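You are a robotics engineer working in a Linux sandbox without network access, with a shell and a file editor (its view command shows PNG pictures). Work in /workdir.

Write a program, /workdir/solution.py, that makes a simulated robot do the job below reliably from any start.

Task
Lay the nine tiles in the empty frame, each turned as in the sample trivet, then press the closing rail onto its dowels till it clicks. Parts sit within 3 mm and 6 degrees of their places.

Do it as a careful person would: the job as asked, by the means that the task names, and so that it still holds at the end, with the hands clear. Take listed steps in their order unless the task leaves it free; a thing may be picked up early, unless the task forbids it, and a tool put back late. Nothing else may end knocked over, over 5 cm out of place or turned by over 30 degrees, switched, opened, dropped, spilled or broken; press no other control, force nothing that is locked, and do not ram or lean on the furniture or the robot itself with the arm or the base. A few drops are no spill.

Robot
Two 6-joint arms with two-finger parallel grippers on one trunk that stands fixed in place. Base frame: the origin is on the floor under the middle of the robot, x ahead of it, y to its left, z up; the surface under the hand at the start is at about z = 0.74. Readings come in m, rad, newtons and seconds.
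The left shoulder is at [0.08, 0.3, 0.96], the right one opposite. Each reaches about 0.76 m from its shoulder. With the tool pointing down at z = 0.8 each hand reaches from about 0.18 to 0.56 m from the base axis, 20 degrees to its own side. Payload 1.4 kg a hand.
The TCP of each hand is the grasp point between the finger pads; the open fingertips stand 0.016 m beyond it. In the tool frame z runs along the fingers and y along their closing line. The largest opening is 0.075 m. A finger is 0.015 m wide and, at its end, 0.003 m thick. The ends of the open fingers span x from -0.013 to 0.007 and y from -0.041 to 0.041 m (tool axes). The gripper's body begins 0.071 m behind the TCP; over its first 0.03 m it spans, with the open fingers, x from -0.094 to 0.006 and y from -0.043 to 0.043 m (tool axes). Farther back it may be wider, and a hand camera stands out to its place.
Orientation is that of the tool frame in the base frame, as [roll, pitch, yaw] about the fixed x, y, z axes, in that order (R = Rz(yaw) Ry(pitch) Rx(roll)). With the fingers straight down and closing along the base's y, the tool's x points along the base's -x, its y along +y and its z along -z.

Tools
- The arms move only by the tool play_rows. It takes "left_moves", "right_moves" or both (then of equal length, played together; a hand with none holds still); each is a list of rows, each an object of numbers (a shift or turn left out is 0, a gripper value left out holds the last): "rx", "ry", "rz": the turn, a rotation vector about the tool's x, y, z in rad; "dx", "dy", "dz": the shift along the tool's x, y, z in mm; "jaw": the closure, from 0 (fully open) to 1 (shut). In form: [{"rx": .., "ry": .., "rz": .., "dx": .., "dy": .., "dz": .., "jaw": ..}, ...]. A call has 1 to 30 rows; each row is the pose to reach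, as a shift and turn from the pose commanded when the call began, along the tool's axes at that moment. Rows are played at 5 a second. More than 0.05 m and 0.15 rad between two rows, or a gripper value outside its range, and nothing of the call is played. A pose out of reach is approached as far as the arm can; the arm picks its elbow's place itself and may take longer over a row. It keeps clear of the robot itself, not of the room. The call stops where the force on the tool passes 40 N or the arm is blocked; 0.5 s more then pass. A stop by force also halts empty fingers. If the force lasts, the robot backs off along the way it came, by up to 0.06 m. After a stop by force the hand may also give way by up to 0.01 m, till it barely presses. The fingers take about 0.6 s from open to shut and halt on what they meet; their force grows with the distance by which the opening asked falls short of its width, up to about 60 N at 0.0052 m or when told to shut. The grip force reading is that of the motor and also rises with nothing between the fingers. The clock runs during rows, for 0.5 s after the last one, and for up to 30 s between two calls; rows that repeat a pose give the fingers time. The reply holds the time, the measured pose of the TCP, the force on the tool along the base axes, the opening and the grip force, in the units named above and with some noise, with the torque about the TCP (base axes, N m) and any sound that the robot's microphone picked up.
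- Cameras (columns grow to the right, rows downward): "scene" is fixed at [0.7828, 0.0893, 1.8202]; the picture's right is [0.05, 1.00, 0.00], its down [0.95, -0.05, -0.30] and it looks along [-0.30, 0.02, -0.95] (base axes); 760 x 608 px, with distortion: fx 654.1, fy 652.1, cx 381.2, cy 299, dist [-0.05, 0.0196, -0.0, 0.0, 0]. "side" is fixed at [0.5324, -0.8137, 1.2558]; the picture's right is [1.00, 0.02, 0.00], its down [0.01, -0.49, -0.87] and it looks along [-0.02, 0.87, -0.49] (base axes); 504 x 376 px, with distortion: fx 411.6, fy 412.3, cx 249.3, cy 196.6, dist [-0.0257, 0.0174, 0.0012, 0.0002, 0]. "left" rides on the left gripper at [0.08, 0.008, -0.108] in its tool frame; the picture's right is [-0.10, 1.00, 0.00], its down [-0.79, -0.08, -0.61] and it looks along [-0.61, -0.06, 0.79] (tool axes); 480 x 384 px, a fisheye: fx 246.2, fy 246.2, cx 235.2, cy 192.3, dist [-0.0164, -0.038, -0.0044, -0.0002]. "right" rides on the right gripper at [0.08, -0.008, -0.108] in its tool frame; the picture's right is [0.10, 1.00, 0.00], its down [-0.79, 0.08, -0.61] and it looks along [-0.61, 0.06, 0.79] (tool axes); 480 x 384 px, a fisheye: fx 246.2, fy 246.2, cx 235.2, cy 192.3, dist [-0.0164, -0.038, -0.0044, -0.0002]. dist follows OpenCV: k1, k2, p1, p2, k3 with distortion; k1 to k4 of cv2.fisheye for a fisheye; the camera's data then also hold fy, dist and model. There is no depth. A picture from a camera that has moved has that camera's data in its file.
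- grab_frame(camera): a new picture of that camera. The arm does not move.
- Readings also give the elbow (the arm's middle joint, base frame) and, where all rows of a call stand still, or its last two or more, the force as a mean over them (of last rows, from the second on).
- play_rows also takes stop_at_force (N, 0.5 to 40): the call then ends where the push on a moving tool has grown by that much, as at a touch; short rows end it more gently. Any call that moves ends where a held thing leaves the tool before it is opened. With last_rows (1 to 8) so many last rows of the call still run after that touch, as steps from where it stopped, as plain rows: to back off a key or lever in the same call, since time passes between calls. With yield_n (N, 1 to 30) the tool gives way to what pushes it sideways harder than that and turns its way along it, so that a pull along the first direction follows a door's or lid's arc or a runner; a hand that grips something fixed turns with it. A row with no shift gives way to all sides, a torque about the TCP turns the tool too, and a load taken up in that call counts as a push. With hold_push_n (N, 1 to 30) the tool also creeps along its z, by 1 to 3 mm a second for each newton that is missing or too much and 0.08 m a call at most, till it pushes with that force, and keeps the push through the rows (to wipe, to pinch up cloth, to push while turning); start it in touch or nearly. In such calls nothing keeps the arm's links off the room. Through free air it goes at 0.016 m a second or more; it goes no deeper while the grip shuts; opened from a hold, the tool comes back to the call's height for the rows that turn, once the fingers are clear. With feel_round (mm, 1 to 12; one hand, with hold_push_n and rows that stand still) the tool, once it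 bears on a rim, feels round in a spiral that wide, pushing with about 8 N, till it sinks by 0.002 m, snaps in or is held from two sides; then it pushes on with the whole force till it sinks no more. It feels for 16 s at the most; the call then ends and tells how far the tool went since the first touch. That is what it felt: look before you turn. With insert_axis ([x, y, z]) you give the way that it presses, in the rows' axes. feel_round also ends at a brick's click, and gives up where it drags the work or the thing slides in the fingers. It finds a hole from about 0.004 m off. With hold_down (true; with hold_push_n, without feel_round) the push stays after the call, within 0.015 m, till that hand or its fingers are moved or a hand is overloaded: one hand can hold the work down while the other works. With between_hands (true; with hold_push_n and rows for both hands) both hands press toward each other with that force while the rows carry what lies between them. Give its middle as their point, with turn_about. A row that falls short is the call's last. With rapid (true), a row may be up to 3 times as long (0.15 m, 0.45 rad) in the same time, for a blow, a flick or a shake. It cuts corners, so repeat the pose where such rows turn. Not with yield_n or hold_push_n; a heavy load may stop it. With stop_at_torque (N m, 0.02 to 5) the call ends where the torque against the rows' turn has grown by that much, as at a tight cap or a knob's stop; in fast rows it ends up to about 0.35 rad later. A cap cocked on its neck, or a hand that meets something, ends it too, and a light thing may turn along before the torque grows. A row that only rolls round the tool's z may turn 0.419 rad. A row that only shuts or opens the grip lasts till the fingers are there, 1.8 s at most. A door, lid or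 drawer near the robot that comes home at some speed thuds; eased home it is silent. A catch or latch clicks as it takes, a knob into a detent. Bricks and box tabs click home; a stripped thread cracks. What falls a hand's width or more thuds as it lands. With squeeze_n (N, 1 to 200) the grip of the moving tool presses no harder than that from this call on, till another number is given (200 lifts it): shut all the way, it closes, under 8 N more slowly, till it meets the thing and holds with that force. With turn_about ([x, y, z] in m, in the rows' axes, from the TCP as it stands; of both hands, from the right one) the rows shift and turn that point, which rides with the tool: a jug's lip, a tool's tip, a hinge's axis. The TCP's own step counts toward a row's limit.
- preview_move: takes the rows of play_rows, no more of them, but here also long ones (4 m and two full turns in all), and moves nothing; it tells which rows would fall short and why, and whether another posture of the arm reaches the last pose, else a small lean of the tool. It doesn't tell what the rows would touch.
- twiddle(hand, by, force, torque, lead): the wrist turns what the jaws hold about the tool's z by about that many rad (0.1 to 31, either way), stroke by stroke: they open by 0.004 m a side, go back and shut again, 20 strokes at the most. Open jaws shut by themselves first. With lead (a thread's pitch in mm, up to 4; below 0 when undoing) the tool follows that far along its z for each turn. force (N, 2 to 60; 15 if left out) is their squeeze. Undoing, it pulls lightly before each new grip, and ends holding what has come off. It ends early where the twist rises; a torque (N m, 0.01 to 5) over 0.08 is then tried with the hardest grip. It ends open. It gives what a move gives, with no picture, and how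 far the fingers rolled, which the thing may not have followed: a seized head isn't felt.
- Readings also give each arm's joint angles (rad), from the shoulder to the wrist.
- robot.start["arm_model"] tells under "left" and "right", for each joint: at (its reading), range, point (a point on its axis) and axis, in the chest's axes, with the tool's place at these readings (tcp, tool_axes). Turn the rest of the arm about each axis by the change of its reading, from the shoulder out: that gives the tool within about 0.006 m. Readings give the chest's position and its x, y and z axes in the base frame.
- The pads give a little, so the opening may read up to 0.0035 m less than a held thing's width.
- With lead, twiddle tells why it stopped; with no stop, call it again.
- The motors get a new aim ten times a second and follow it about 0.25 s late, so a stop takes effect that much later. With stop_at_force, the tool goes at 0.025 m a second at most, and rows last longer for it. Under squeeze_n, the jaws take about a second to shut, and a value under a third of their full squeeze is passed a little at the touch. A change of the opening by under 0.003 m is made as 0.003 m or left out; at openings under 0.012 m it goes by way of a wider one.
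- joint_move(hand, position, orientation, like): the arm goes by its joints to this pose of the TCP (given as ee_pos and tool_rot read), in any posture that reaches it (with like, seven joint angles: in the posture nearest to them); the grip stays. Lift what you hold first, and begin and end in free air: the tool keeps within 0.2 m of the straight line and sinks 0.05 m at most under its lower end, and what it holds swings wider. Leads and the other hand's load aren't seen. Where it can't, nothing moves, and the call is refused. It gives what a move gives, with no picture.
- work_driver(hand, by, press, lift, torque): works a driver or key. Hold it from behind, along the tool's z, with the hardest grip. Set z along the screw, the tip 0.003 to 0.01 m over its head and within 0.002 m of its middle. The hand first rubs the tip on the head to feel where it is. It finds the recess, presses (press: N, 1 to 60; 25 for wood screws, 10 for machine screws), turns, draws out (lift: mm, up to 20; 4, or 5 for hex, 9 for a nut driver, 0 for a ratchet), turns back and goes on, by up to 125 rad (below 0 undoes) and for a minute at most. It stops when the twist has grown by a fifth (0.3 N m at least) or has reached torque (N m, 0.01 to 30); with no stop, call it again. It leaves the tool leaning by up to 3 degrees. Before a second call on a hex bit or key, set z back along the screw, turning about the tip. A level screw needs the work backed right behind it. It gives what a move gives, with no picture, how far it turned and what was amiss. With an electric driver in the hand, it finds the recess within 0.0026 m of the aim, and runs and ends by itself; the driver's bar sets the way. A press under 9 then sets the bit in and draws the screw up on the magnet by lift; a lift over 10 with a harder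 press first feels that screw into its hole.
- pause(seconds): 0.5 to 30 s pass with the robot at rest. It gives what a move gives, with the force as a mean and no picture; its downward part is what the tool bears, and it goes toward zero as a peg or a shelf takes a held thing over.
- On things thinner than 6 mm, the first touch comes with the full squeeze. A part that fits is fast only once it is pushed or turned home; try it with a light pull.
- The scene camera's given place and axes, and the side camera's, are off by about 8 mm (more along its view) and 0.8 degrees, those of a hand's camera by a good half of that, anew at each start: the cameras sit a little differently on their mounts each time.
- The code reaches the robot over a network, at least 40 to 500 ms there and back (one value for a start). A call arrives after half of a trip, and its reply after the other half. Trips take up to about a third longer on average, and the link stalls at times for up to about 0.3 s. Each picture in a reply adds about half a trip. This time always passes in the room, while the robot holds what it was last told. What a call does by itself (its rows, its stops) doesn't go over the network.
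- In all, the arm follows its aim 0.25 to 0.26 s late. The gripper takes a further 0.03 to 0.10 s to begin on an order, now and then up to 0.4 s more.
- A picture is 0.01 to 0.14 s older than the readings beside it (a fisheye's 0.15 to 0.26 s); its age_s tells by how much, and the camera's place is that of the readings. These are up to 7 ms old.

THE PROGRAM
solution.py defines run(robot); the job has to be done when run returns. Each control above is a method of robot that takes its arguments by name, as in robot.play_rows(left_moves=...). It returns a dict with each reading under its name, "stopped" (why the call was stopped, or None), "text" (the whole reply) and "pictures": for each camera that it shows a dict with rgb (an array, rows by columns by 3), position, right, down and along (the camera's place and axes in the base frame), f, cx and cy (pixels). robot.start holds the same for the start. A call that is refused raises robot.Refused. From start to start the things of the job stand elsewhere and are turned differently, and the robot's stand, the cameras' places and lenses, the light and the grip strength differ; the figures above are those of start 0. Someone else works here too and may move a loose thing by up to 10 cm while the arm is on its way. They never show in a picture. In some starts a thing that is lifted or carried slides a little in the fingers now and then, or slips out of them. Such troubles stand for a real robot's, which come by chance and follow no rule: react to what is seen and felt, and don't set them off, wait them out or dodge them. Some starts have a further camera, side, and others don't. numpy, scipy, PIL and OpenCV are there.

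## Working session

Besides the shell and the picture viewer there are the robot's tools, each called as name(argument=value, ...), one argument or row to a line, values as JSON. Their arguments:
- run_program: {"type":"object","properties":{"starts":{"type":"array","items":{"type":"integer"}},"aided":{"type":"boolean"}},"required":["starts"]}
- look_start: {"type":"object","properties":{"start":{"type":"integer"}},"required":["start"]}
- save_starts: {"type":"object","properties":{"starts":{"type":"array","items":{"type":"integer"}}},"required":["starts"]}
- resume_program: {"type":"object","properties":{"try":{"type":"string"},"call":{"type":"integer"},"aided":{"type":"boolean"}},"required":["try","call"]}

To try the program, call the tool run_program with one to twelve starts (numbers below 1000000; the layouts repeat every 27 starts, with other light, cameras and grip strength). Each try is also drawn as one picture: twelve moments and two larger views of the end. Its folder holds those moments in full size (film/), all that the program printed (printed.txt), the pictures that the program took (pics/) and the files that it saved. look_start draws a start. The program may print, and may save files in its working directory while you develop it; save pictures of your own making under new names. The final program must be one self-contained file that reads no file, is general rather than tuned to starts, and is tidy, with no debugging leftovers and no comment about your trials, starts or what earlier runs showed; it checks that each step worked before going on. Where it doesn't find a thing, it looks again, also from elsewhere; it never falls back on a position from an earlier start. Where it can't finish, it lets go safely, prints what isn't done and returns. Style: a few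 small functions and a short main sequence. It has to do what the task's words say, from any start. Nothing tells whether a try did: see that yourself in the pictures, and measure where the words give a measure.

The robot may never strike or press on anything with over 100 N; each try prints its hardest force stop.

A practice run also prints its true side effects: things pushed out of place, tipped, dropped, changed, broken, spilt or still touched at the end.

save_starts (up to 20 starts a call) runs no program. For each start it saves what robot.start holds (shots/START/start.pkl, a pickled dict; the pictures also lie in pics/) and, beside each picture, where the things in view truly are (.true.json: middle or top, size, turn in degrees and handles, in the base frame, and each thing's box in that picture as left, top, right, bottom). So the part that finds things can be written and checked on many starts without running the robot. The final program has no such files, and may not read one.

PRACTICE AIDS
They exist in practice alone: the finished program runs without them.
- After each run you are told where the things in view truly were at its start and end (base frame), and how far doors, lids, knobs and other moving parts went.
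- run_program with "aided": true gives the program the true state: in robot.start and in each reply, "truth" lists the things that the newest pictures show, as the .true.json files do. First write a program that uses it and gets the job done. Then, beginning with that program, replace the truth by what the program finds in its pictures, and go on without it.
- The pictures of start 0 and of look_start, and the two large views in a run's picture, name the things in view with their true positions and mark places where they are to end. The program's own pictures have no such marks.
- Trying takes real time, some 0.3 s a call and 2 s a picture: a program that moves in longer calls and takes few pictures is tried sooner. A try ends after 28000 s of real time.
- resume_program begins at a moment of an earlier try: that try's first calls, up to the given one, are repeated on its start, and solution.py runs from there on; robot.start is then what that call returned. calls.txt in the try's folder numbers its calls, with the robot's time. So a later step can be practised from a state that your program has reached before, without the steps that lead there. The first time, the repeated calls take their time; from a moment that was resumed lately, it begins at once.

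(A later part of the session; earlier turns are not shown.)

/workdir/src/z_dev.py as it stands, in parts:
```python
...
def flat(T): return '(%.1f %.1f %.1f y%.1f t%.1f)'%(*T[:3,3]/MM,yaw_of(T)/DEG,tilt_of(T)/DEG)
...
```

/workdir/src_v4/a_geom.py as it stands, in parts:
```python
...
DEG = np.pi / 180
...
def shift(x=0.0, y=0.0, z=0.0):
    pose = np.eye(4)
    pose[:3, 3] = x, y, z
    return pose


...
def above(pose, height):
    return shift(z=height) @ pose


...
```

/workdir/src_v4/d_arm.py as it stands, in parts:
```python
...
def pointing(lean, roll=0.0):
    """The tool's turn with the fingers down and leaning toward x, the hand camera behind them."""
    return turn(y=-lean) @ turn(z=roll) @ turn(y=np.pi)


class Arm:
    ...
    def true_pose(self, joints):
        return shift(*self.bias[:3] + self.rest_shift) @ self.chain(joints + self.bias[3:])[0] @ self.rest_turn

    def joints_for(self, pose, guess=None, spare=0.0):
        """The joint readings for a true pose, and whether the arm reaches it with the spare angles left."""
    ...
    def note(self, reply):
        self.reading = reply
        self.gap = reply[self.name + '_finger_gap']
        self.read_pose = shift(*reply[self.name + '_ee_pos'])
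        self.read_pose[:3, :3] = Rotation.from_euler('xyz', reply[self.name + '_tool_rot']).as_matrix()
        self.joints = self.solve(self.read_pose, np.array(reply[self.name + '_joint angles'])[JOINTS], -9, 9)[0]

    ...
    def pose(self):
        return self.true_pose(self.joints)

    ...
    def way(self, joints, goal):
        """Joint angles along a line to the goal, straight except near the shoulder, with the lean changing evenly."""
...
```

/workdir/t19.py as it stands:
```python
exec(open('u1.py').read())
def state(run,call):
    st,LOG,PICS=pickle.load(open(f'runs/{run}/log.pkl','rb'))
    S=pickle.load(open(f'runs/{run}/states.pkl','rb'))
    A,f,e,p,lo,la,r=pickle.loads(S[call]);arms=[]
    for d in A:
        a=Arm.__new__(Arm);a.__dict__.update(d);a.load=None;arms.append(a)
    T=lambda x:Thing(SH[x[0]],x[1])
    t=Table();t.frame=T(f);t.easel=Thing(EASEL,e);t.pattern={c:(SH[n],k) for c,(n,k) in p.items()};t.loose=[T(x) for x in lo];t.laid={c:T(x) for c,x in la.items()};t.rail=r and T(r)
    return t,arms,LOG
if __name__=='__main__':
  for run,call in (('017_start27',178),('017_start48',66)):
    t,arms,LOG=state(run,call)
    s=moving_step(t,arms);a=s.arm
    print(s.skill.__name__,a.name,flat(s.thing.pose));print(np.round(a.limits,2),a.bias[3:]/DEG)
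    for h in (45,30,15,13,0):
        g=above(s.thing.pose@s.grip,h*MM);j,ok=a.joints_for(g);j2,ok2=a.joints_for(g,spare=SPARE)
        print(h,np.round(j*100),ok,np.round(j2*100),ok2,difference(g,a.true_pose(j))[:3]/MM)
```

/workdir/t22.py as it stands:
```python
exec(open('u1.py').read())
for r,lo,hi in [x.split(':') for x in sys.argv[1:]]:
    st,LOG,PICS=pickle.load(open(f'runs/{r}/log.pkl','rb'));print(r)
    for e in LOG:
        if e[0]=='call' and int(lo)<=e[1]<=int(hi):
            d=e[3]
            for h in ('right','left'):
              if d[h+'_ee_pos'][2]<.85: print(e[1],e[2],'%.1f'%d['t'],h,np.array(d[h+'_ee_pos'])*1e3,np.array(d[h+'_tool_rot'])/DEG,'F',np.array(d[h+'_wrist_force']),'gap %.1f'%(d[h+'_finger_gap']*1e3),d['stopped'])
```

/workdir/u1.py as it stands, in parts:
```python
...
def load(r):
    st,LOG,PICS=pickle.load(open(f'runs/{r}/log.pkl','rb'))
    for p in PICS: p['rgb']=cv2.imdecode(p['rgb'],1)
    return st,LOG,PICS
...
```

```bash
cd /workdir; cat lay.py | head -40; cat t9.py; cat u1.py lib.py; for s in 71 56; do grep -n -E "STEP|Trying|STATE|rail|SEAT" runs/020_start$s/printed.txt | awk '/rail/{f=1} f' | cut -c1-200 | head -60; done
```

```text
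import json,pickle,glob,numpy as np
for s in range(27):
    T={}
    for f in sorted(glob.glob(f'shots/{s}/pics/*.true.json')):
        for t in json.load(open(f))['things']:
            T[(t['name'],tuple(t['centre']))]=t
    st=pickle.load(open(f'shots/{s}/start.pkl','rb'))
    print('---',s,list(st['pictures']),st['left_ee_pos'],st['right_ee_pos'],st['chest position'],st['pictures']['scene']['position'],st['pictures']['scene']['f'],st['pictures']['right']['f'],st['pictures']['right']['rgb'].shape)
    print('  '+'; '.join(f"{t['name'][:1] if 'tile' in t['name'] else t['name']} {t['centre'][0]:.3f} {t['centre'][1]:.3f} {t['centre'][2] if 'tile' not in t['name'] else ''} {t['yaw']:.0f}" for k,t in sorted(T.items())))
    print('  ',set((t['name'],tuple(t['size'])) for t in T.values()))
exec(open('u3.py').read().split("if __name__")[0])
for s in map(int,sys.argv[1:]) if sys.argv[1:] else range(27):
    st,arms,tb=setup(s)
    out=[];t0=time.time()
    for i in range(45):
        step=closing_step(tb,arms) or mending_step(tb,arms) or moving_step(tb,arms)
        if not isinstance(step,Step):
            out.append('STUCK '+str([(x.shape.name[0],(x.pose[:2,3]*1e3).round()) for x in tb.loose])+str(tb.open_cells()));break
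        k=step.skill.__name__
        out.append(step.arm.name[0]+dict(lay_tile='*',set_rail='=',put_down='',drag='D',push_home='p',spread_row='s',press_rail='P')[k]+'%.0f'%((180-tilt_of(step.grip)/DEG)/10))
        if k=='press_rail': break
        if k in('lay_tile','set_rail'):
            step.thing.pose=tb.frame.pose@shift(5*MM*(k=='lay_tile'))@step.goal;tb.adopt(step.thing,step.cell)
        elif k=="push_home": tb.laid[step.cell].pose[0,3]=ROW_STOPS[step.cell[0]]
        elif k=='spread_row':
            for c in(1,-1): tb.laid[step.cell[0],c].pose[1,3]=c*.0515
        else:
            if k=='drag': out.append(str((step.thing.pose[:2,3]/MM).round())+str((step.goal[:2,3]/MM).round()))
            step.thing.pose=step.goal
    print(s,len(out),' '.join(out),'%.0fs'%(time.time()-t0),flush=True)
exec(open('lib.py').read())
def load(r):
    st,LOG,PICS=pickle.load(open(f'runs/{r}/log.pkl','rb'))
    for p in PICS: p['rgb']=cv2.imdecode(p['rgb'],1)
    return st,LOG,PICS
SH={s.name:s for s in TILES+[RAIL,FRAME]}
def un(l): return [Thing(SH[n],p) for n,p in l]
def view_of(e,PICS):
    v=View(PICS[e[1]],e[2].copy());v.clear=np.unpackbits(e[3])[:v.clear.size].reshape(v.clear.shape).astype(np.float32);return v
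def six(T): return '[%.1f %.1f %.1f | %.1f %.1f %.1f]'%tuple(twist(T)/[MM,MM,MM,DEG,DEG,DEG])
def flat(T): return '(%.1f %.1f %.1f y%.1f t%.1f)'%(*T[:3,3]/MM,yaw_of(T)/DEG,tilt_of(T)/DEG)
import pickle,glob,json,time,sys
for _f in sorted(glob.glob('/workdir/src/[a-y]_*.py')): exec(compile(open(_f).read(),_f,'exec'))
np.set_printoptions(precision=1,suppress=True,linewidth=200)
def overlay(view,things,z=2,col=(0,255,0)):
    im=cv2.resize(view.picture['rgb'],None,fx=z,fy=z,interpolation=cv2.INTER_CUBIC)
    m=cv2.resize(view.clear,None,fx=z,fy=z)<.5; im[m]=(im[m]*[1,.7,.7]).astype(np.uint8)
    for t in things:
        P=apply(t.pose,t.shape.points);ok=cast(view.pose[:3,3],P-view.pose[:3,3],things)[1]>.995
        for p in view.pixels(P[ok]): cv2.circle(im,tuple(np.clip((p+.5)*z*16-8,-1e5,1e5).astype(int)),10,col,-1,cv2.LINE_AA,4)
    return im
def sheet(ims,n,name='v/a.png'):
    h=max(i.shape[0] for i in ims);w=max(i.shape[1] for i in ims)
    ims=[np.pad(i,((0,h-i.shape[0]),(0,w-i.shape[1]),(0,0))) for i in ims];ims+=[ims[0]*0]*(-len(ims)%n)
    cv2.imwrite(name,np.vstack([np.hstack(ims[i:i+n]) for i in range(0,len(ims),n)])[:,:,::-1])
def truth_of(s):
    T={}
    for f in sorted(glob.glob(f'shots/{s}/pics/*.true.json')):
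        for t in json.load(open(f))['things']: T[(t['name'],tuple(t['centre']))]=t
    return list(T.values())
482:  814 STEP put_down right rail (672.7 -307.5 751.0 y51.8 t0.0) lean 30 -> None (260.0 0.0 751.0 y90.1 t0.0)
483:  824     p154 rail ag 0.95 [5.5 -2.6 1.5 | -0.4 0.8 0.3]
484:  825     p155 rail ag 0.89 [1.1 -1.4 -1.3 | 0.6 -0.0 0.1]
486:Trying again: the fingers did not get down beside the rail.
489:  845 STATE at call 522
496:  869 STEP put_down right rail (672.8 -307.4 751.0 y51.8 t0.0) lean 30 -> None (260.0 0.0 751.0 y90.1 t0.0)
497:  878     p158 rail ag 0.96 [0.6 -1.4 1.1 | 0.6 0.7 0.1]
498:  879     p159 rail ag 0.93 [1.9 0.7 -2.0 | -1.1 -0.6 -0.1]
500:  894     p160 rail ag 0.86 [1.9 0.2 0.8 | -0.2 -0.2 -0.2]
502:  905 STATE at call 547
509:  929 STEP set_rail left rail (264.3 -5.2 751.0 y-89.5 t0.0) lean 0 -> None (-85.0 0.0 11.0 y-90.0 t0.0)
510:  938     p163 rail ag 0.83 [5.0 -3.1 6.0 | 2.2 2.5 -0.6]
511:  940     p164 rail ag 0.75 [-0.3 0.8 -1.5 | 2.1 -0.6 0.2]
513:  949     p165 rail ag 0.57 [6.1 -0.5 1.4 | -0.1 0.8 -0.6]
515:  952     p166 rail ag 0.82 [-6.2 0.2 1.7 | 0.2 -1.4 0.2]
519:  954     p167 rail ag 0.77 [-0.2 -0.1 -0.6 | 1.1 -0.0 0.2]
523:  956     p168 rail ag 0.86 [-0.1 -0.1 0.0 | -0.0 -0.2 0.1]
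527:  959     p169 rail ag 0.66 [0.4 0.0 -0.0 | 0.0 0.2 -0.0]
531:  965     p170 rail ag 0.54 [-0.2 -0.0 -0.0 | 0.0 -0.1 0.0]
535:  967     p171 rail ag 0.84 [-0.3 -0.0 0.0 | 0.0 -0.2 0.0]
539:  967    SEAT [-0.8 -0.7  9.2 -0.8 -0.6 10.3] [10.3  9.3]
540:  968     p172 rail ag 0.48 [0.6 0.0 -0.0 | 0.0 0.3 -0.0]
544:  970     p173 rail ag 0.50 [-0.1 -0.0 -0.0 | 0.0 -0.0 0.0]
548:  972     p174 rail ag 0.48 [-0.3 -0.0 0.0 | 0.0 -0.2 0.0]
552:  972    SEAT [ 0.7  1.3  9.4  0.7  1.1 10.2] [10.3  9.5]
553:  974     p175 rail ag 0.74 [0.1 0.0 0.0 | -0.0 0.1 -0.0]
557:  977     p176 rail ag 0.68 [0.2 -0.0 0.0 | -0.0 0.1 -0.0]
561:  980     p177 rail ag 0.40 [-0.0 -0.0 -0.0 | 0.0 -0.0 0.0]
565:  982     p178 rail ag 0.71 [-0.2 -0.0 -0.0 | -0.0 -0.1 0.0]
569:  982    SEAT [ 0.2 -0.3  9.6  0.2 -0.4 10. ] [10.   9.6]
570:  983     p179 rail ag 0.36 [0.2 0.0 -0.0 | 0.0 0.1 -0.0]
574:  985     p180 rail ag 0.85 [-0.3 -0.0 0.0 | -0.0 -0.2 -0.0]
578:  985    SEAT [-0.5  0.1  8.7 -0.5 -0.1 10.7] [10.7  8.8]
579:  988     p181 rail ag 0.80 [0.3 0.2 1.4 | -0.4 1.0 -0.1]
583:  990     p182 rail ag 0.83 [-0.1 -0.1 -0.2 | -0.1 0.5 0.1]
587:  992     p183 rail ag 0.86 [-0.1 -0.0 0.0 | -0.0 0.3 0.0]
591:  994     p184 rail ag 0.64 [-0.8 0.0 0.0 | 0.0 -0.4 0.0]
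595: 1000     p185 rail ag 0.50 [0.4 0.0 0.0 | -0.0 0.2 -0.1]
599: 1002     p186 rail ag 0.34 [0.4 0.0 0.0 | -0.0 0.2 -0.0]
603: 1007     p187 rail ag 0.40 [-0.1 -0.0 0.0 | -0.0 -0.1 0.0]
607: 1008     p188 rail ag 0.81 [-0.1 -0.0 0.0 | -0.0 -0.0 0.0]
611: 1008    SEAT [-1.2 -1.   9.9 -1.2 -0.9 10.2] [10.3 10. ]
612: 1010     p189 rail ag 0.37 [0.1 0.0 0.0 | -0.0 0.1 -0.0]
616: 1012     p190 rail ag 0.83 [-0.1 -0.0 0.0 | -0.0 -0.1 0.0]
620: 1012    SEAT [-1.1 -0.6  9.6 -1.1 -0.5 10.6] [10.7  9.6]
621: 1013     p191 rail ag 0.71 [-0.4 0.0 0.0 | -0.0 -0.2 -0.0]
625: 1017     p192 rail ag 0.39 [0.8 0.0 -0.0 | 0.0 0.4 -0.0]
629: 1018     p193 rail ag 0.52 [-0.1 -0.0 -0.0 | 0.0 -0.0 0.0]
633: 1020     p194 rail ag 0.42 [-0.0 -0.0 0.0 | -0.0 -0.2 -0.0]
637: 1020    SEAT [ 1.8  1.3 10.   1.8  1.2  9. ] [ 9.2 10.2]
638: 1022     p195 rail ag 0.67 [0.0 0.0 0.0 | -0.0 -0.0 0.0]
642: 1027     p196 rail ag 0.53 [0.0 -0.0 -0.0 | -0.0 0.0 0.0]
646: 1028     p197 rail ag 0.83 [-0.3 -0.0 0.0 | -0.0 -0.1 0.0]
650: 1028    SEAT [-1.2 -1.1  9.7 -1.2 -1.2 10.5] [10.6  9.8]
651: 1032     p198 rail ag 0.80 [0.4 0.1 0.9 | -0.2 0.8 -0.1]
655: 1033     p199 rail ag 0.85 [-0.1 -0.1 -0.3 | -0.5 0.5 0.1]
659: 1035     p200 rail ag 0.82 [0.1 -0.1 0.0 | -0.0 0.3 0.0]
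663: 1042     p201 rail ag 0.66 [0.3 0.0 -0.0 | -0.0 0.1 -0.0]
667: 1046     p202 rail ag 0.59 [-0.3 0.0 0.0 | -0.0 -0.1 -0.0]
671: 1047     p203 rail ag 0.55 [-0.1 0.0 -0.0 | -0.0 -0.1 0.0]
407:  747 STEP set_rail right rail (253.5 -233.3 751.0 y-46.0 t0.0) lean 0 -> None (-85.0 0.0 11.0 y90.0 t0.0)
408:  755     p131 rail ag 0.69 [1.1 0.5 2.4 | 0.9 3.7 0.6]
409:  756     p132 rail ag 0.71 [-0.3 0.3 0.8 | 0.4 1.6 -0.1]
411:Trying again: the fingers did not close on the rail.
412:  777 STATE at call 439
419:  792 STEP set_rail right rail (259.0 -227.8 751.0 y-45.6 t0.0) lean 10 -> None (-85.0 0.0 11.0 y90.0 t0.0)
420:  800     p135 rail ag 0.64 [1.0 1.1 2.5 | 0.3 2.3 -0.0]
421:  802     p136 rail ag 0.68 [-1.5 0.2 0.1 | -1.3 0.4 0.0]
423:  813     p137 rail ag 0.66 [-1.1 -0.0 -2.9 | -0.7 -1.7 -0.1]
425:  821     p138 rail ag 0.66 [0.3 -0.1 0.4 | 0.4 0.3 0.1]
429:  823     p139 rail ag 0.72 [-0.6 -0.1 0.6 | -0.1 0.4 -0.1]
433:  824     p140 rail ag 0.59 [0.7 0.3 0.0 | -0.0 0.2 -0.1]
437:  831     p141 rail ag 0.59 [-0.6 0.0 -0.0 | -0.0 -0.2 -0.1]
441:  833     p142 rail ag 0.67 [0.1 0.0 -0.0 | -0.0 0.2 -0.0]
445:  833    SEAT [-0.  -0.6  8.4 -0.   0.4  7.9] [7.9 8.4]
447:  837 STATE at call 473
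448:  837    SEAT [-0.  0.  2. -0.  0.  2.] [2. 2.]
450:  837 STEP press_rail right frame (482.2 -72.5 750.0 y-0.1 t0.0) lean 0 -> None 
452:  845     p143 rail ag 0.78 [-0.8 0.2 -0.3 | -0.2 -0.9 0.3]
453:  845    SEAT [-0.8  0.6  3.  -0.8 -0.3  0.4] [0.9 3.1]
454:  845    SEAT [0.  0.1 1.7 0.  0.1 1.5] [1.5 1.7]
455:  845    SEAT [0.  0.1 1.7 0.  0.1 1.5] [1.5 1.7]
456:  845    rail (-85.1 0.0 12.6 y90.0 t0.1) off 1.7
459:  855     p144 rail ag 0.50 [-0.3 -0.3 -1.4 | 0.7 -0.1 0.0]
460:  855    SEAT [-0.3 -0.1  0.5 -0.3 -0.3 -0. ] [0.4 0.6]
461:  855    SEAT [-0.  -0.1  0.2 -0.   0.1  0.7] [0.7 0.2]
462:  855    SEAT [-0.  -0.1  0.2 -0.   0.1  0.7] [0.7 0.2]
463:  855    rail (-85.0 -0.0 11.4 y89.9 t0.2) off 0.7
```

```bash
cd /workdir; sed -n 480,488p runs/020_start71/printed.txt | cut -c1-260; timeout 100 python3 t22.py 020_start71:503:547; sed -n 405,412p runs/020_start56/printed.txt | cut -c1-200; timeout 100 python3 t22.py 020_start56:422:439; grep -A8 "STEP drag right rail" runs/015_start21/printed.txt | cut -c1-200 | head -20
```

```text
  807    tile (-49.0 -51.7 11.0 y-179.6 t0.0) (-48.8 51.1 11.0 y90.2 t0.0) (-49.5 -0.5 11.0 y89.7 t0.0) tips [-129.     1.6   63.8]
  814 MAP frame (487.1 -1.3 750.0 y-0.2 t0.0) missing [0, 0, 0, 0] call 503
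  814 STEP put_down right rail (672.7 -307.5 751.0 y51.8 t0.0) lean 30 -> None (260.0 0.0 751.0 y90.1 t0.0)
  824     p154 rail ag 0.95 [5.5 -2.6 1.5 | -0.4 0.8 0.3]
  825     p155 rail ag 0.89 [1.1 -1.4 -1.3 | 0.6 -0.0 0.1]
  828    gap asked 41.0 got 40.7 F 0.0
Trying again: the fingers did not get down beside the rail.
  841    gap asked 48.7 got 48.6 F 0.0
  843    TEXT 520 ['stopped in row 9 (right hand): the force on the tool passed its limit at 40 N (the readings are from after the stop); the commanded pose is now the measured one']
020_start71
504 play_rows 823.5 right [ 637.2 -340.2  803.6] [-174.7   31.2 -126. ] F [ 4.4 -1.1  0.4] gap 74.9 None
506 play_rows 825.0 right [ 651.3 -338.5  793.8] [-172.2   31.9 -124.2] F [-6.5  1.2  1.2] gap 74.9 None
508 play_rows 827.5 right [ 650.7 -337.6  788.2] [-172.4   31.6 -124.1] F [-0.8  0.7  0.1] gap 40.7 None
509 play_rows 828.7 right [ 643.5 -337.3  779. ] [-174.    30.9 -124.9] F [-10.8   2.2  -1.1] gap 40.7 None
510 play_rows 829.9 right [ 650.5 -337.2  790. ] [-172.3   31.7 -124. ] F [-11.1   1.2   0.6] gap 40.7 None
511 play_rows 831.0 right [ 648.7 -337.8  786. ] [-172.7   31.2 -124.3] F [-2.9 -0.4  0.8] gap 40.7 None
512 play_rows 832.4 right [ 647.8 -338.5  771.3] [-173.9   31.1 -124.7] F [-7.3  1.8  0.7] gap 40.7 None
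513 play_rows 833.6 right [ 650.9 -336.6  773.3] [-173.6   31.5 -124.7] F [ 5.6 -0.7  0.1] gap 40.7 None
514 play_rows 834.7 right [ 650.3 -337.1  774.1] [-173.5   31.3 -124.7] F [ 2.2 -0.3 -1.3] gap 40.7 None
515 play_rows 835.9 right [ 648.8 -336.6  767.8] [-173.9   31.  -124.5] F [13.8 -2.5  1.6] gap 40.7 None
516 play_rows 837.1 right [ 652.9 -337.7  784.5] [-172.6   31.4 -124.1] F [-13.    2.    0.7] gap 40.7 None
517 play_rows 838.2 right [ 648.9 -337.2  766.4] [-173.8   30.9 -124.7] F [13.6 -2.4  0.5] gap 40.7 None
518 play_rows 839.4 right [ 653.8 -338.2  784.6] [-172.3   31.4 -124.1] F [-12.5   2.    0.7] gap 40.7 None
519 play_rows 840.6 right [ 653.7 -338.5  783. ] [-172.6   31.1 -124.3] F [-9.8  0.8  0.3] gap 48.6 None
520 play_rows 842.9 right [ 584.  -329.4  772.7] [ 170.9   21.9 -131.9] F [12.8 -2.  -2. ] gap 48.6 stopped in row 9 (right hand): the force on the tool passed its limit at 40 N (the readings are from after the stop); the commanded pose is now the measured one
521 play_rows 844.3 right [ 580.7 -329.4  768.3] [ 169.9   21.2 -132.3] F [ 9.6 -0.6 -1.4] gap 48.6 None
522 joint_move 845.0 right [ 581.  -329.4  768.3] [ 170.    21.3 -132.3] F [ 9.5 -1.2 -1.3] gap 48.6 None
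527 play_rows 861.7 right [357.1  20.5 831.4] [176.9   9.9 179.8] F [-0.5 -0.3  2.2] gap 74.9 None
530 play_rows 877.6 right [ 626.8 -363.6  822.6] [-172.6   32.2 -124.6] F [ 0.6 -0.7  1.1] gap 74.9 None
532 play_rows 879.3 right [ 631.9 -364.   791.3] [-172.8   31.9 -124.3] F [-8.2  1.5  0.4] gap 74.9 None
534 play_rows 881.8 right [ 633.9 -364.3  791.3] [-172.6   31.9 -124.1] F [-2.   0.7  0.5] gap 40.7 None
535 play_rows 883.4 right [ 628.5 -361.   787.4] [-172.4   32.  -124.2] F [ 7.6 -2.9 -1.2] gap 40.7 None
536 play_rows 884.8 right [ 628.8 -362.3  783. ] [-172.7   32.  -124.4] F [-12.2   2.2   0.6] gap 40.7 None
537 play_rows 886.0 right [ 624.6 -360.9  784.6] [-174.1   31.8 -125. ] F [-5.   0.8 -0.1] gap 40.7 None
538 play_rows 887.1 right [ 627.4 -360.7  782.5] [-173.3   32.1 -124.6] F [-1.5  0.3  0.7] gap 40.7 None
539 play_rows 888.5 right [ 627.8 -360.4  771.1] [-173.1   31.8 -124.8] F [ 5.5 -2.   0.7] gap 40.7 None
540 play_rows 889.7 right [ 625.9 -360.4  768.6] [-173.4   31.6 -124.7] F [ 5.1 -2.  -0.6] gap 40.7 None
541 play_rows 891.8 right [ 625.9 -360.4  768.7] [-173.3   31.6 -124.6] F [ 1.2 -0.7 -0.3] gap 16.0 None
542 play_rows 893.6 right [ 626.5 -360.1  816.8] [-173.1   31.5 -124.5] F [-1.4  0.9 -2.3] gap 16.0 None
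544 play_rows 899.8 right [254.9 -55.9 812.1] [-173.1   32.2  -86. ] F [ 2.3  0.7 -0.3] gap 16.0 None
545 play_rows 901.9 right [253.2 -55.3 768.2] [-174.4   32.5  -86.8] F [-2.7 -3.8 16.8] gap 16.0 None
546 play_rows 903.3 right [254.3 -55.3 767. ] [-174.2   32.5  -86.9] F [-1.6 -3.7 15.1] gap 31.2 None
547 play_rows 905.3 right [255.5 -56.5 809.8] [-173.4   32.3  -86.4] F [ 0.7 -0.6 -1.6] gap 31.2 None
  740    tile (-48.7 51.3 11.0 y90.2 t0.0) (-48.8 -51.5 11.0 y180.0 t0.0) (-50.0 -1.0 11.0 y89.7 t0.0) tips [-128.4    3.5   64.8]
  747 MAP frame (482.2 -72.5 750.0 y-0.2 t0.0) missing [0, 0, 0, 0] call 424
  747 STEP set_rail right rail (253.5 -233.3 751.0 y-46.0 t0.0) lean 0 -> None (-85.0 0.0 11.0 y90.0 t0.0)
  755     p131 rail ag 0.69 [1.1 0.5 2.4 | 0.9 3.7 0.6]
  756     p132 rail ag 0.71 [-0.3 0.3 0.8 | 0.4 1.6 -0.1]
  759    gap asked 41.0 got 40.6 F 0.0
Trying again: the fingers did not close on the rail.
  777 STATE at call 439
020_start56
422 play_rows 740.5 right [353.7 -49.9 830.6] [179.2   2.5 179.3] F [0.1 0.1 1.8] gap 74.4 None
425 play_rows 753.8 right [ 252.5 -210.9  805.6] [-179.3   -2.3  134.1] F [0.7 0.1 1.3] gap 74.4 None
426 play_rows 754.6 right [ 252.4 -211.   805.6] [-179.3   -2.4  134.1] F [ 0.  -0.8  1.7] gap 74.4 None
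428 play_rows 756.5 right [ 258.2 -213.8  778.8] [179.6  -5.6 134. ] F [-1.3  0.4  0.7] gap 74.4 None
430 play_rows 759.2 right [ 259.3 -213.9  778.5] [179.2  -5.9 134.2] F [0.4 0.3 0.8] gap 40.6 None
431 play_rows 760.6 right [ 254.  -213.3  765.1] [179.5  -7.9 133.8] F [0.5 1.4 0.5] gap 40.6 None
432 play_rows 761.8 right [ 259.6 -212.9  766.8] [178.3  -7.  134.4] F [ 1.   0.3 -1.8] gap 40.6 None
433 play_rows 764.4 right [ 262.7 -212.8  768.3] [177.5  -6.7 134.5] F [0.7 0.2 0.7] gap 0.0 None
434 play_rows 765.6 right [ 262.7 -212.5  768.4] [177.5  -6.7 134.6] F [ 0.8  0.9 -1.2] gap 7.9 None
   42 STEP drag right rail (679.3 -186.8 750.0 y-41.1 t0.0) lean 25 -> None (557.2 -231.3 750.0 y-41.1 t0.0)
   60     p8 rail ag 0.99 [2.6 7.2 -1.3 | 0.3 -0.3 -0.1]
   61     p9 rail ag 0.99 [-1.1 1.8 1.4 | 0.2 0.1 0.5]
   76     p10 frame ag 0.52 [-0.3 -0.1 0.0 | 0.0 -0.0 0.1]
   76 MAP frame (488.7 39.7 750.5 y-0.7 t0.0) missing [0, 0, 0, 0] call 29
   76 STEP drag left blue tile (730.3 265.7 750.5 y10.2 t0.0) lean 40 -> None (600.3 265.7 750.5 y10.2 t0.0)
   95     p11 blue tile ag 0.83 [-19.3 13.2 -2.4 | 0.6 -0.7 -0.5]
   97     p12 blue tile ag 0.83 NOT FOUND
MISHAP the blue tile does not lie where it was
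```

```bash
cd /workdir; for s in 54 55 56 59 61 68 71 72 73 77 79; do echo "== $s"; awk '/STEP set_rail/{f=1; print $3,$4,$5,$11,$12} /STEP (press|swing)/{f=0} f&&/SEAT/{ $1="";$2=""; print}' runs/020_start$s/printed.txt | tr -d '[]' | awk '{ if (NF==8) printf "(%s %s|%s %s %s/%s) ", $1,$2,$5,"z",$3,$6; else print "\n"$0 } END{print ""}'; done
```

```text
== 54

set_rail right rail lean 10
(-0. 0.7|0.8 z 6.2/7.6) (0. 0.|0. z 2./2.) 
== 55

set_rail right rail lean 10
(-0.3 -0.1|0.3 z 4.3/7.6) (0. -0.|-0. z 2./2.) 
== 56

set_rail right rail lean 0

set_rail right rail lean 10
(-0. -0.6|0.4 z 8.4/7.9) (-0. 0.|0. z 2./2.) 
== 59

set_rail right rail lean 0
(0.4 -0.6|-0.3 z 8.7/8.3) (0.6 -0.4|0.3 z 8.7/8.5) (-0.3 -0.8|-0.9 z 10.6/11.) (1. 0.7|0.6 z 8.6/8.7) (-0.6 -1.9|-1.2 z 10.8/10.9) (-0.2 1.3|1.6 z 8.6/8.9) (0.4 -0.9|-0.4 z 9./8.6) (-1.4 -0.1|0.4 z 8.5/9.2) (-0.2 -0.9|-0.3 z 9.4/9.) (-0.2 1.4|1.2 z 9.2/9.1) (-0. 0.9|0.8 z 9.3/9.2) (-0.1 -0.4|-0.4 z 9.1/9.2) (-0.8 -0.1|-0.1 z 9.8/8.5) (-1.3 -0.8|0.1 z 9./9.2) (-0. -1.3|-0.9 z 11.2/10.1) (-1. -0.3|0.5 z 9.1/9.2) 
set_rail right rail lean 0
(-0.4 0.3|0.5 z 6.8/5.3) (-0. 0.|0. z 2./2.) 
== 61

set_rail right rail lean 0
(0.3 0.2|0.3 z 8.4/8.1) (-0. 0.|0. z 2./2.) 
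== 68

set_rail right rail lean 0
(-0.2 0.1|0.7 z 8./6.6) (-0. 0.|0. z 2./2.) 
== 71

set_rail left rail lean 0
(-0.8 -0.7|-0.6 z 9.2/10.3) (0.7 1.3|1.1 z 9.4/10.2) (0.2 -0.3|-0.4 z 9.6/10.) (-0.5 0.1|-0.1 z 8.7/10.7) (-1.2 -1.|-0.9 z 9.9/10.2) (-1.1 -0.6|-0.5 z 9.6/10.6) (1.8 1.3|1.2 z 10./9.) (-1.2 -1.1|-1.2 z 9.7/10.5) (0.2 0.6|0.6 z 10.2/10.4) (-0.7 -0.8|-0.1 z 10.1/10.7) (2.1 1.8|2.6 z 9.7/8.7) (0.6 1.4|1.1 z 8.8/8.1) (-0.3 0.|-0. z 10.4/10.9) (-1.1 -1.|-1.1 z 10.2/10.6) (0.4 0.3|0.4 z 10.5/10.5) (-1.9 -1.6|-1.9 z 10.7/11.4) 
set_rail left rail lean 10
(0.2 0.4|0.7 z 5.3/5.9) (-0. 0.|0. z 2./2.) 
== 72

set_rail right rail lean 10
(0.8 -0.4|-0.6 z 11./11.1) (1.6 -0.3|-0.2 z 10.3/11.2) (-0.4 -0.3|0.5 z 7.7/8.4) (0. -0.|-0. z 2./2.) 
== 73

set_rail right rail lean 0
(2.2 -0.8|-0.4 z 8.8/9.6) (1.8 -0.9|-1.1 z 8.7/9.3) (2.2 0.2|-0.5 z 8.7/9.3) (1.4 -1.2|-1.7 z 10.5/11.) (0.7 -0.8|-0.9 z 8.7/9.5) (-0.7 1.6|1.1 z 8.8/1.8) (1.8 0.7|-1.3 z 9./9.9) (-0.5 -0.8|-0.7 z 9.5/9.7) (-0.8 1.5|1.3 z 8.9/8.2) (-2.3 2.1|2.6 z 8.9/9.1) (-0.3 0.1|0.3 z 9.6/8.7) (-0.7 0.4|0. z 8.9/9.3) (0.2 0.2|0.7 z 9.7/8.7) (-0.4 0.9|0.6 z 8.1/5.8) (-0. 0.|0. z 2./2.) 
== 77

set_rail right rail lean 0
(-0.7 -0.2|-0. z 5.9/6.9) (-0. 0.|0. z 2./2.) 
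== 79

set_rail right rail lean 0
(-0.5 -0.2|0.2 z 7.7/8.4) (-0. 0.|0. z 2./2.) 
```

```bash
cd /workdir; cat > t29.py <<'E'
exec(open('t19.py').read().split("if __name__")[0])
t,arms,LOG=state('020_start71',522)
a=arms[0]
print(np.round(a.limits,2),a.bias[3:]/DEG)
for e in LOG:
    if e[0]=='call' and 504<=e[1]<=522: print(e[1],np.round(np.array(e[3]['right_joint angles'])*100))
e=[e for e in LOG if e[0]=='call' and e[1]==519][0];a.note(e[3])
goal=shift(0.23, -0.44, 0.97) @ pointing(0)
path=[a.joints]
for g in (above(a.pose, max(0, 0.86 - a.pose[2, 3])),goal):
    print('goal',flat(g),a.joints_for(g))
    path+=a.way(path[-1],g)
for j in path[:30]: print(np.round(j*100),flat(a.true_pose(j)))
E
timeout 100 python3 t29.py
```

```text
[[-2.5 -1.5  0.5 -1.5  0.1 -2. ]
 [ 3.   2.   3.   1.5  3.1  2. ]] [-0.2  0.8 -0.3  5.1 -0.8 -0. ]
504 [-13. 118.   0.  74.  86. 115. -97.]
506 [-12. 123.   0.  68.  83. 116. -97.]
508 [-12. 124.   0.  67.  83. 116. -97.]
509 [-12. 124.   0.  71.  83. 116. -98.]
510 [-12. 123.   0.  68.  83. 116. -97.]
511 [-12. 124.   0.  69.  83. 116. -97.]
512 [-12. 128.   0.  65.  84. 115. -98.]
513 [-12. 129.   0.  63.  84. 115. -97.]
514 [-12. 128.   0.  64.  84. 116. -97.]
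515 [-12. 130.   0.  64.  84. 116. -98.]
516 [-12. 127.   0.  62.  86. 116. -98.]
517 [-12. 130.   0.  64.  83. 116. -98.]
518 [-12. 127.   0.  63.  85. 116. -97.]
519 [-12. 128.   0.  60.  86. 117. -97.]
520 [-12. 131.   0.  55. 119. 117. -97.]
521 [-12. 133.   0.  53. 121. 117. -97.]
522 [-12. 133.   0.  53. 121. 117. -97.]
goal (650.5 -342.0 860.0 y47.3 t150.2) (array([-0.1,  1.3,  0.5,  1.3,  1.2, -1. ]), np.False_)
goal (230.0 -440.0 970.0 y0.0 t180.0) (array([-0.6, -0.1,  2. ,  1.2,  1.6, -0.6]), np.True_)
[-12. 129.  60.  86. 117. -97.] (650.5 -342.0 772.4 y47.3 t150.2)
[-12. 128.  60.  88. 117. -97.] (647.4 -341.6 773.7 y49.7 t150.6)
[-12. 128.  58.  94. 117. -97.] (638.6 -340.5 777.4 y56.9 t151.7)
[-12. 128.  55. 102. 117. -97.] (625.9 -339.0 782.7 y68.3 t153.1)
[-12. 129.  52. 111. 117. -97.] (611.9 -337.2 788.6 y82.2 t154.3)
[-12. 129.  48. 119. 117. -97.] (599.2 -335.7 793.9 y95.6 t155.0)
[-12. 130.  46. 125. 117. -97.] (590.4 -334.6 797.6 y105.3 t155.3)
[-12. 130.  45. 127. 117. -97.] (587.3 -334.2 798.9 y108.7 t155.4)
[-12. 127.  50. 124. 117. -97.] (585.6 -334.7 799.7 y108.5 t155.5)
[-12. 121.  62. 118. 117. -96.] (580.7 -336.2 802.1 y107.9 t155.8)
[-13. 113.  76. 112. 118. -94.] (572.5 -338.6 806.0 y106.8 t156.4)
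[-13. 105.  90. 106. 120. -92.] (561.3 -341.9 811.4 y105.3 t157.1)
[-14.  96. 104. 100. 121. -90.] (547.2 -346.1 818.1 y103.4 t158.1)
[-15.  87. 117.  95. 124. -87.] (530.6 -351.0 826.1 y101.2 t159.2)
[-16.  77. 130.  91. 126. -83.] (511.7 -356.6 835.1 y98.6 t160.5)
[-18.  68. 142.  88. 129. -80.] (490.8 -362.8 845.1 y95.8 t162.0)
[-19.  59. 153.  86. 132. -76.] (468.5 -369.4 855.8 y92.7 t163.5)
[-21.  50. 162.  85. 135. -73.] (445.0 -376.3 867.0 y89.5 t165.1)
[-24.  41. 171.  86. 138. -70.] (420.8 -383.5 878.6 y86.2 t166.8)
[-26.  32. 178.  88. 141. -67.] (396.5 -390.7 890.3 y82.9 t168.5)
[-29.  24. 184.  91. 143. -64.] (372.3 -397.9 901.9 y79.6 t170.2)
[-33.  17. 189.  94. 146. -62.] (348.8 -404.8 913.1 y76.3 t171.9)
[-37.  10. 192.  98. 149. -60.] (326.5 -411.4 923.8 y73.3 t173.4)
[-40.   4. 195. 103. 151. -59.] (305.6 -417.6 933.8 y70.4 t174.9)
[-44.  -1. 197. 107. 153. -59.] (286.7 -423.2 942.8 y67.8 t176.2)
[-48.  -5. 198. 111. 155. -59.] (270.1 -428.1 950.8 y65.5 t177.3)
[-52.  -8. 198. 114. 156. -59.] (256.0 -432.3 957.5 y63.6 t178.3)
[-55. -11. 199. 117. 157. -59.] (244.8 -435.6 962.9 y62.1 t179.0)
[-57. -12. 199. 119. 158. -60.] (236.6 -438.0 966.8 y61.0 t179.6)
[-59. -13. 199. 120. 159. -60.] (231.7 -439.5 969.2 y60.7 t179.9)
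```

```bash
cd /workdir; cat > t30.py <<'E'
exec(open('t19.py').read().split("if __name__")[0])
for r in (54,59,71,73,75):
  S=pickle.load(open(f'runs/020_start{r}/states.pkl','rb'))
  for c in list(S)[::3]+([503,522] if r==71 else []):
    A=pickle.loads(S[c])[0]
    print(r,c,*[f"{a['name']} st {a['stiction']*1e3} sag {a['sag']*1e3}" for a in A])
E
timeout 100 python3 t30.py; cat t23.py | head -40
```

```text
54 19 right st [ 3.5 15.   6.  11.   6.5  6. ] sag [0. 0. 0. 0. 0. 0.] left st [ 3.5 15.   6.  11.   6.5  6. ] sag [0. 0. 0. 0. 0. 0.]
54 85 right st [ 3.4 15.8  6.7 11.5  6.5  6.1] sag [-0.5 -2.9 -2.9  0.1 -0.8  0.3] left st [ 4.  15.1  9.  13.2  9.1  4.5] sag [ 0.1 -2.  -7.7  1.2  4.1  0.7]
54 133 right st [ 2.9 13.9  7.9 11.4  7.3  7.2] sag [-0.5 -4.5 -2.3 -3.1 -1.1 -1.9] left st [ 3.6 15.2  8.3 11.2  9.1  3.7] sag [ 1.7 -3.3 -1.2 -1.  -0.   0.3]
54 213 right st [ 2.9 15.8  9.4 10.6 10.4  5.7] sag [ 0.5 -3.7  0.5 -4.3  7.6  0.5] left st [ 5.2 16.5  9.6 12.5 10.   4.8] sag [-2.5  1.1 -3.2  1.2  2.1  0.5]
54 270 right st [ 2.9 15.8  9.4 10.6 10.4  5.7] sag [ 0.5 -3.7  0.5 -4.3  7.6  0.5] left st [ 2.9 15.3  8.3 11.5  8.1  4.6] sag [ 1.7 -4.  -3.1  1.6  2.3  3.2]
54 353 right st [ 2.9 15.8  9.4 10.6 10.4  5.7] sag [ 0.5 -3.7  0.5 -4.3  7.6  0.5] left st [ 3.8 18.3  9.  12.4  8.5  4.7] sag [ 1.5 -3.  -3.5 -1.7  2.9  3.2]
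54 404 right st [ 2.9 15.8  9.4 10.6 10.4  5.7] sag [ 0.5 -3.7  0.5 -4.3  7.6  0.5] left st [ 1.8 16.6  7.9 12.5  7.   3.3] sag [ 0.7 -3.7 -0.2 -0.4 -0.1 -1.7]
54 482 right st [ 3.5 17.8  7.6 10.4  7.2  6.1] sag [ 0.6 -8.9  5.1 -1.9  0.2  0.7] left st [ 4.3 16.3  8.2 12.   7.   3.7] sag [ 0.7 -1.  -3.5  3.3  4.7  1.8]
59 22 right st [ 3.5 15.   6.  11.   6.5  6. ] sag [0. 0. 0. 0. 0. 0.] left st [ 3.5 15.   6.  11.   6.5  6. ] sag [0. 0. 0. 0. 0. 0.]
59 98 right st [ 3.7 15.   7.9 10.   7.   6.8] sag [-0.2 -3.6 -0.2 -4.9  1.5  1.5] left st [ 3.6 15.3  6.1 13.1  8.7  6.2] sag [ -0.2  -8.1   0.4 -11.3   2.    1.5]
59 153 right st [ 3.7 14.1  9.6 11.2  7.1  6.2] sag [-1.3 -8.9  3.7 -5.8  0.6 -0.2] left st [ 3.6 15.3  6.1 13.1  8.7  6.2] sag [ -0.2  -8.1   0.4 -11.3   2.    1.5]
59 229 right st [ 5.2 18.8  7.9 14.1  9.5  6.8] sag [ -2.5  -6.6   1.  -11.1  -3.2   2.5] left st [ 3.1 14.9  8.  12.   8.8  5.2] sag [ 1.4 -4.4 -0.6 -5.9  1.2  2. ]
59 346 right st [ 3.4 22.8  9.1 12.5  8.   6. ] sag [ 2.1 -1.9  0.1 -9.6  2.5  0.2] left st [ 3.1 14.9  8.  12.   8.8  5.2] sag [ 1.4 -4.4 -0.6 -5.9  1.2  2. ]
59 400 right st [ 4.8 16.9  8.1  8.7  8.   6.7] sag [  1.4 -10.4   4.2  -5.3   2.3  -0.3] left st [ 3.1 18.6  7.7  9.9  8.7  4.8] sag [ 1.3 -2.5 -3.3 -1.2 -2.   0.3]
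59 459 right st [ 3.9 18.   7.1  9.   7.5  5.5] sag [ 2.8 -6.  -0.3 -1.3  4.2  1. ] left st [ 3.4 20.6  6.3  8.5  8.9  4.9] sag [-0.6 -2.6 -5.6 -2.6  1.8  0.8]
59 513 right st [ 3.2 15.4  9.  11.   8.   5. ] sag [ 1.  -5.6  0.1 -2.5  3.2  0.5] left st [ 3.4 20.6  6.3  8.5  8.9  4.9] sag [-0.6 -2.6 -5.6 -2.6  1.8  0.8]
59 731 right st [ 3.8 16.8  8.9  8.6  7.6  6.2] sag [ 0.1 -5.1 -0.6  1.1 -1.9 -1.6] left st [ 3.4 20.6  6.3  8.5  8.9  4.9] sag [-0.6 -2.6 -5.6 -2.6  1.8  0.8]
71 19 right st [ 3.5 15.   6.  11.   6.5  6. ] sag [0. 0. 0. 0. 0. 0.] left st [ 3.5 15.   6.  11.   6.5  6. ] sag [0. 0. 0. 0. 0. 0.]
71 89 right st [ 3.  13.5  9.5 12.5  6.9  6.4] sag [-0.3 -2.8 -1.5 -3.3  0.2 -0.5] left st [ 4.2 14.6  6.8 10.   7.9  5.3] sag [-0.8 -2.3  1.3 -4.2  2.3 -2.2]
71 161 right st [ 3.1 22.   9.6 12.3  6.9  6. ] sag [ 0.8 -5.1  1.9 -3.4 -0.8  0.5] left st [ 4.2 14.6  6.8 10.   7.9  5.3] sag [-0.8 -2.3  1.3 -4.2  2.3 -2.2]
71 252 right st [ 4.3 20.2  7.8 11.8  9.   5.7] sag [-0.7 -4.9 -3.6 -2.3  1.   2.2] left st [ 4.7 16.8  6.4  9.8  7.5  5.4] sag [-0.4 -2.9 -3.3 -0.1 -1.1  0.5]
71 328 right st [ 4.2 19.6  9.5 11.3  7.8  6.6] sag [-1.1 -4.7 -1.6  0.4  0.3 -1. ] left st [ 3.8 16.6  9.  11.6  9.   5.7] sag [ 1.1 -5.  -2.4 -0.3 -0.4  1.4]
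71 389 right st [ 2.2 17.1  7.8  9.8  5.7  5.2] sag [ 1.  -5.2  0.3 -2.4  1.9  3.4] left st [ 2.9 16.1  8.  10.4  8.4  5.1] sag [ 2.3 -4.6 -4.8  0.4  4.4  1.4]
71 425 right st [ 4.1 17.8  8.3 10.8  5.7  5.2] sag [-0.7 -5.  -0.8  0.8 -0.1  1.2] left st [ 2.8 17.   6.8  9.3  8.1  5. ] sag [ 1.8 -3.5 -1.9  0.7  3.3 -0.1]
71 496 right st [ 3.2 19.7  9.  11.4  7.1  5.9] sag [ 0.3 -4.8 -0.4 -0.1  0.9  0.8] left st [ 2.1 15.7  6.2  8.3  8.1  4.1] sag [ 3.8 -1.7 -3.4  1.6  1.4  0.3]
71 776 right st [ 2.9 20.4  9.5 10.2  4.   7.2] sag [  0.7   2.5   2.2   4.5 -11.4   3.3] left st [ 4.6 18.9  7.3 11.2  6.5  4.9] sag [-1.9  1.  -4.9 -0.8  0.3  0.3]
exec(open('u1.py').read())
ims=[]
for a in sys.argv[1:]:
    r,ns=a.split(':');st,LOG,PICS=load(r)
    for n in map(int,ns.split(',')):
        e=[e for e in LOG if e[0]=='locate' and e[1]==n and e[4][0][0]=='rail'][-1];v=view_of(e,PICS);th=un(e[4])[0]
        row=[]
        for end in (1,-1):
            u,w=np.round(v.pixels(apply(th.pose,[end*.08,0,0]))).astype(int)
            im=np.pad(PICS[n]['rgb'],((40,40),(40,40),(0,0)))[w+15:w+65,u+10:u+70]
            row.append((u,(255*(cv2.resize(im,None,fx=7,fy=7,interpolation=cv2.INTER_CUBIC)/255)**.7).astype(np.uint8)))
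        ims+=[x[1] for x in sorted(row,key=lambda x:x[0])]
sheet(ims,4)Traceback (most recent call last):
  File "/workdir/t30.py", line 5, in <module>
    A=pickle.loads(S[c])[0]
                   ~^^^
KeyError: 503
```

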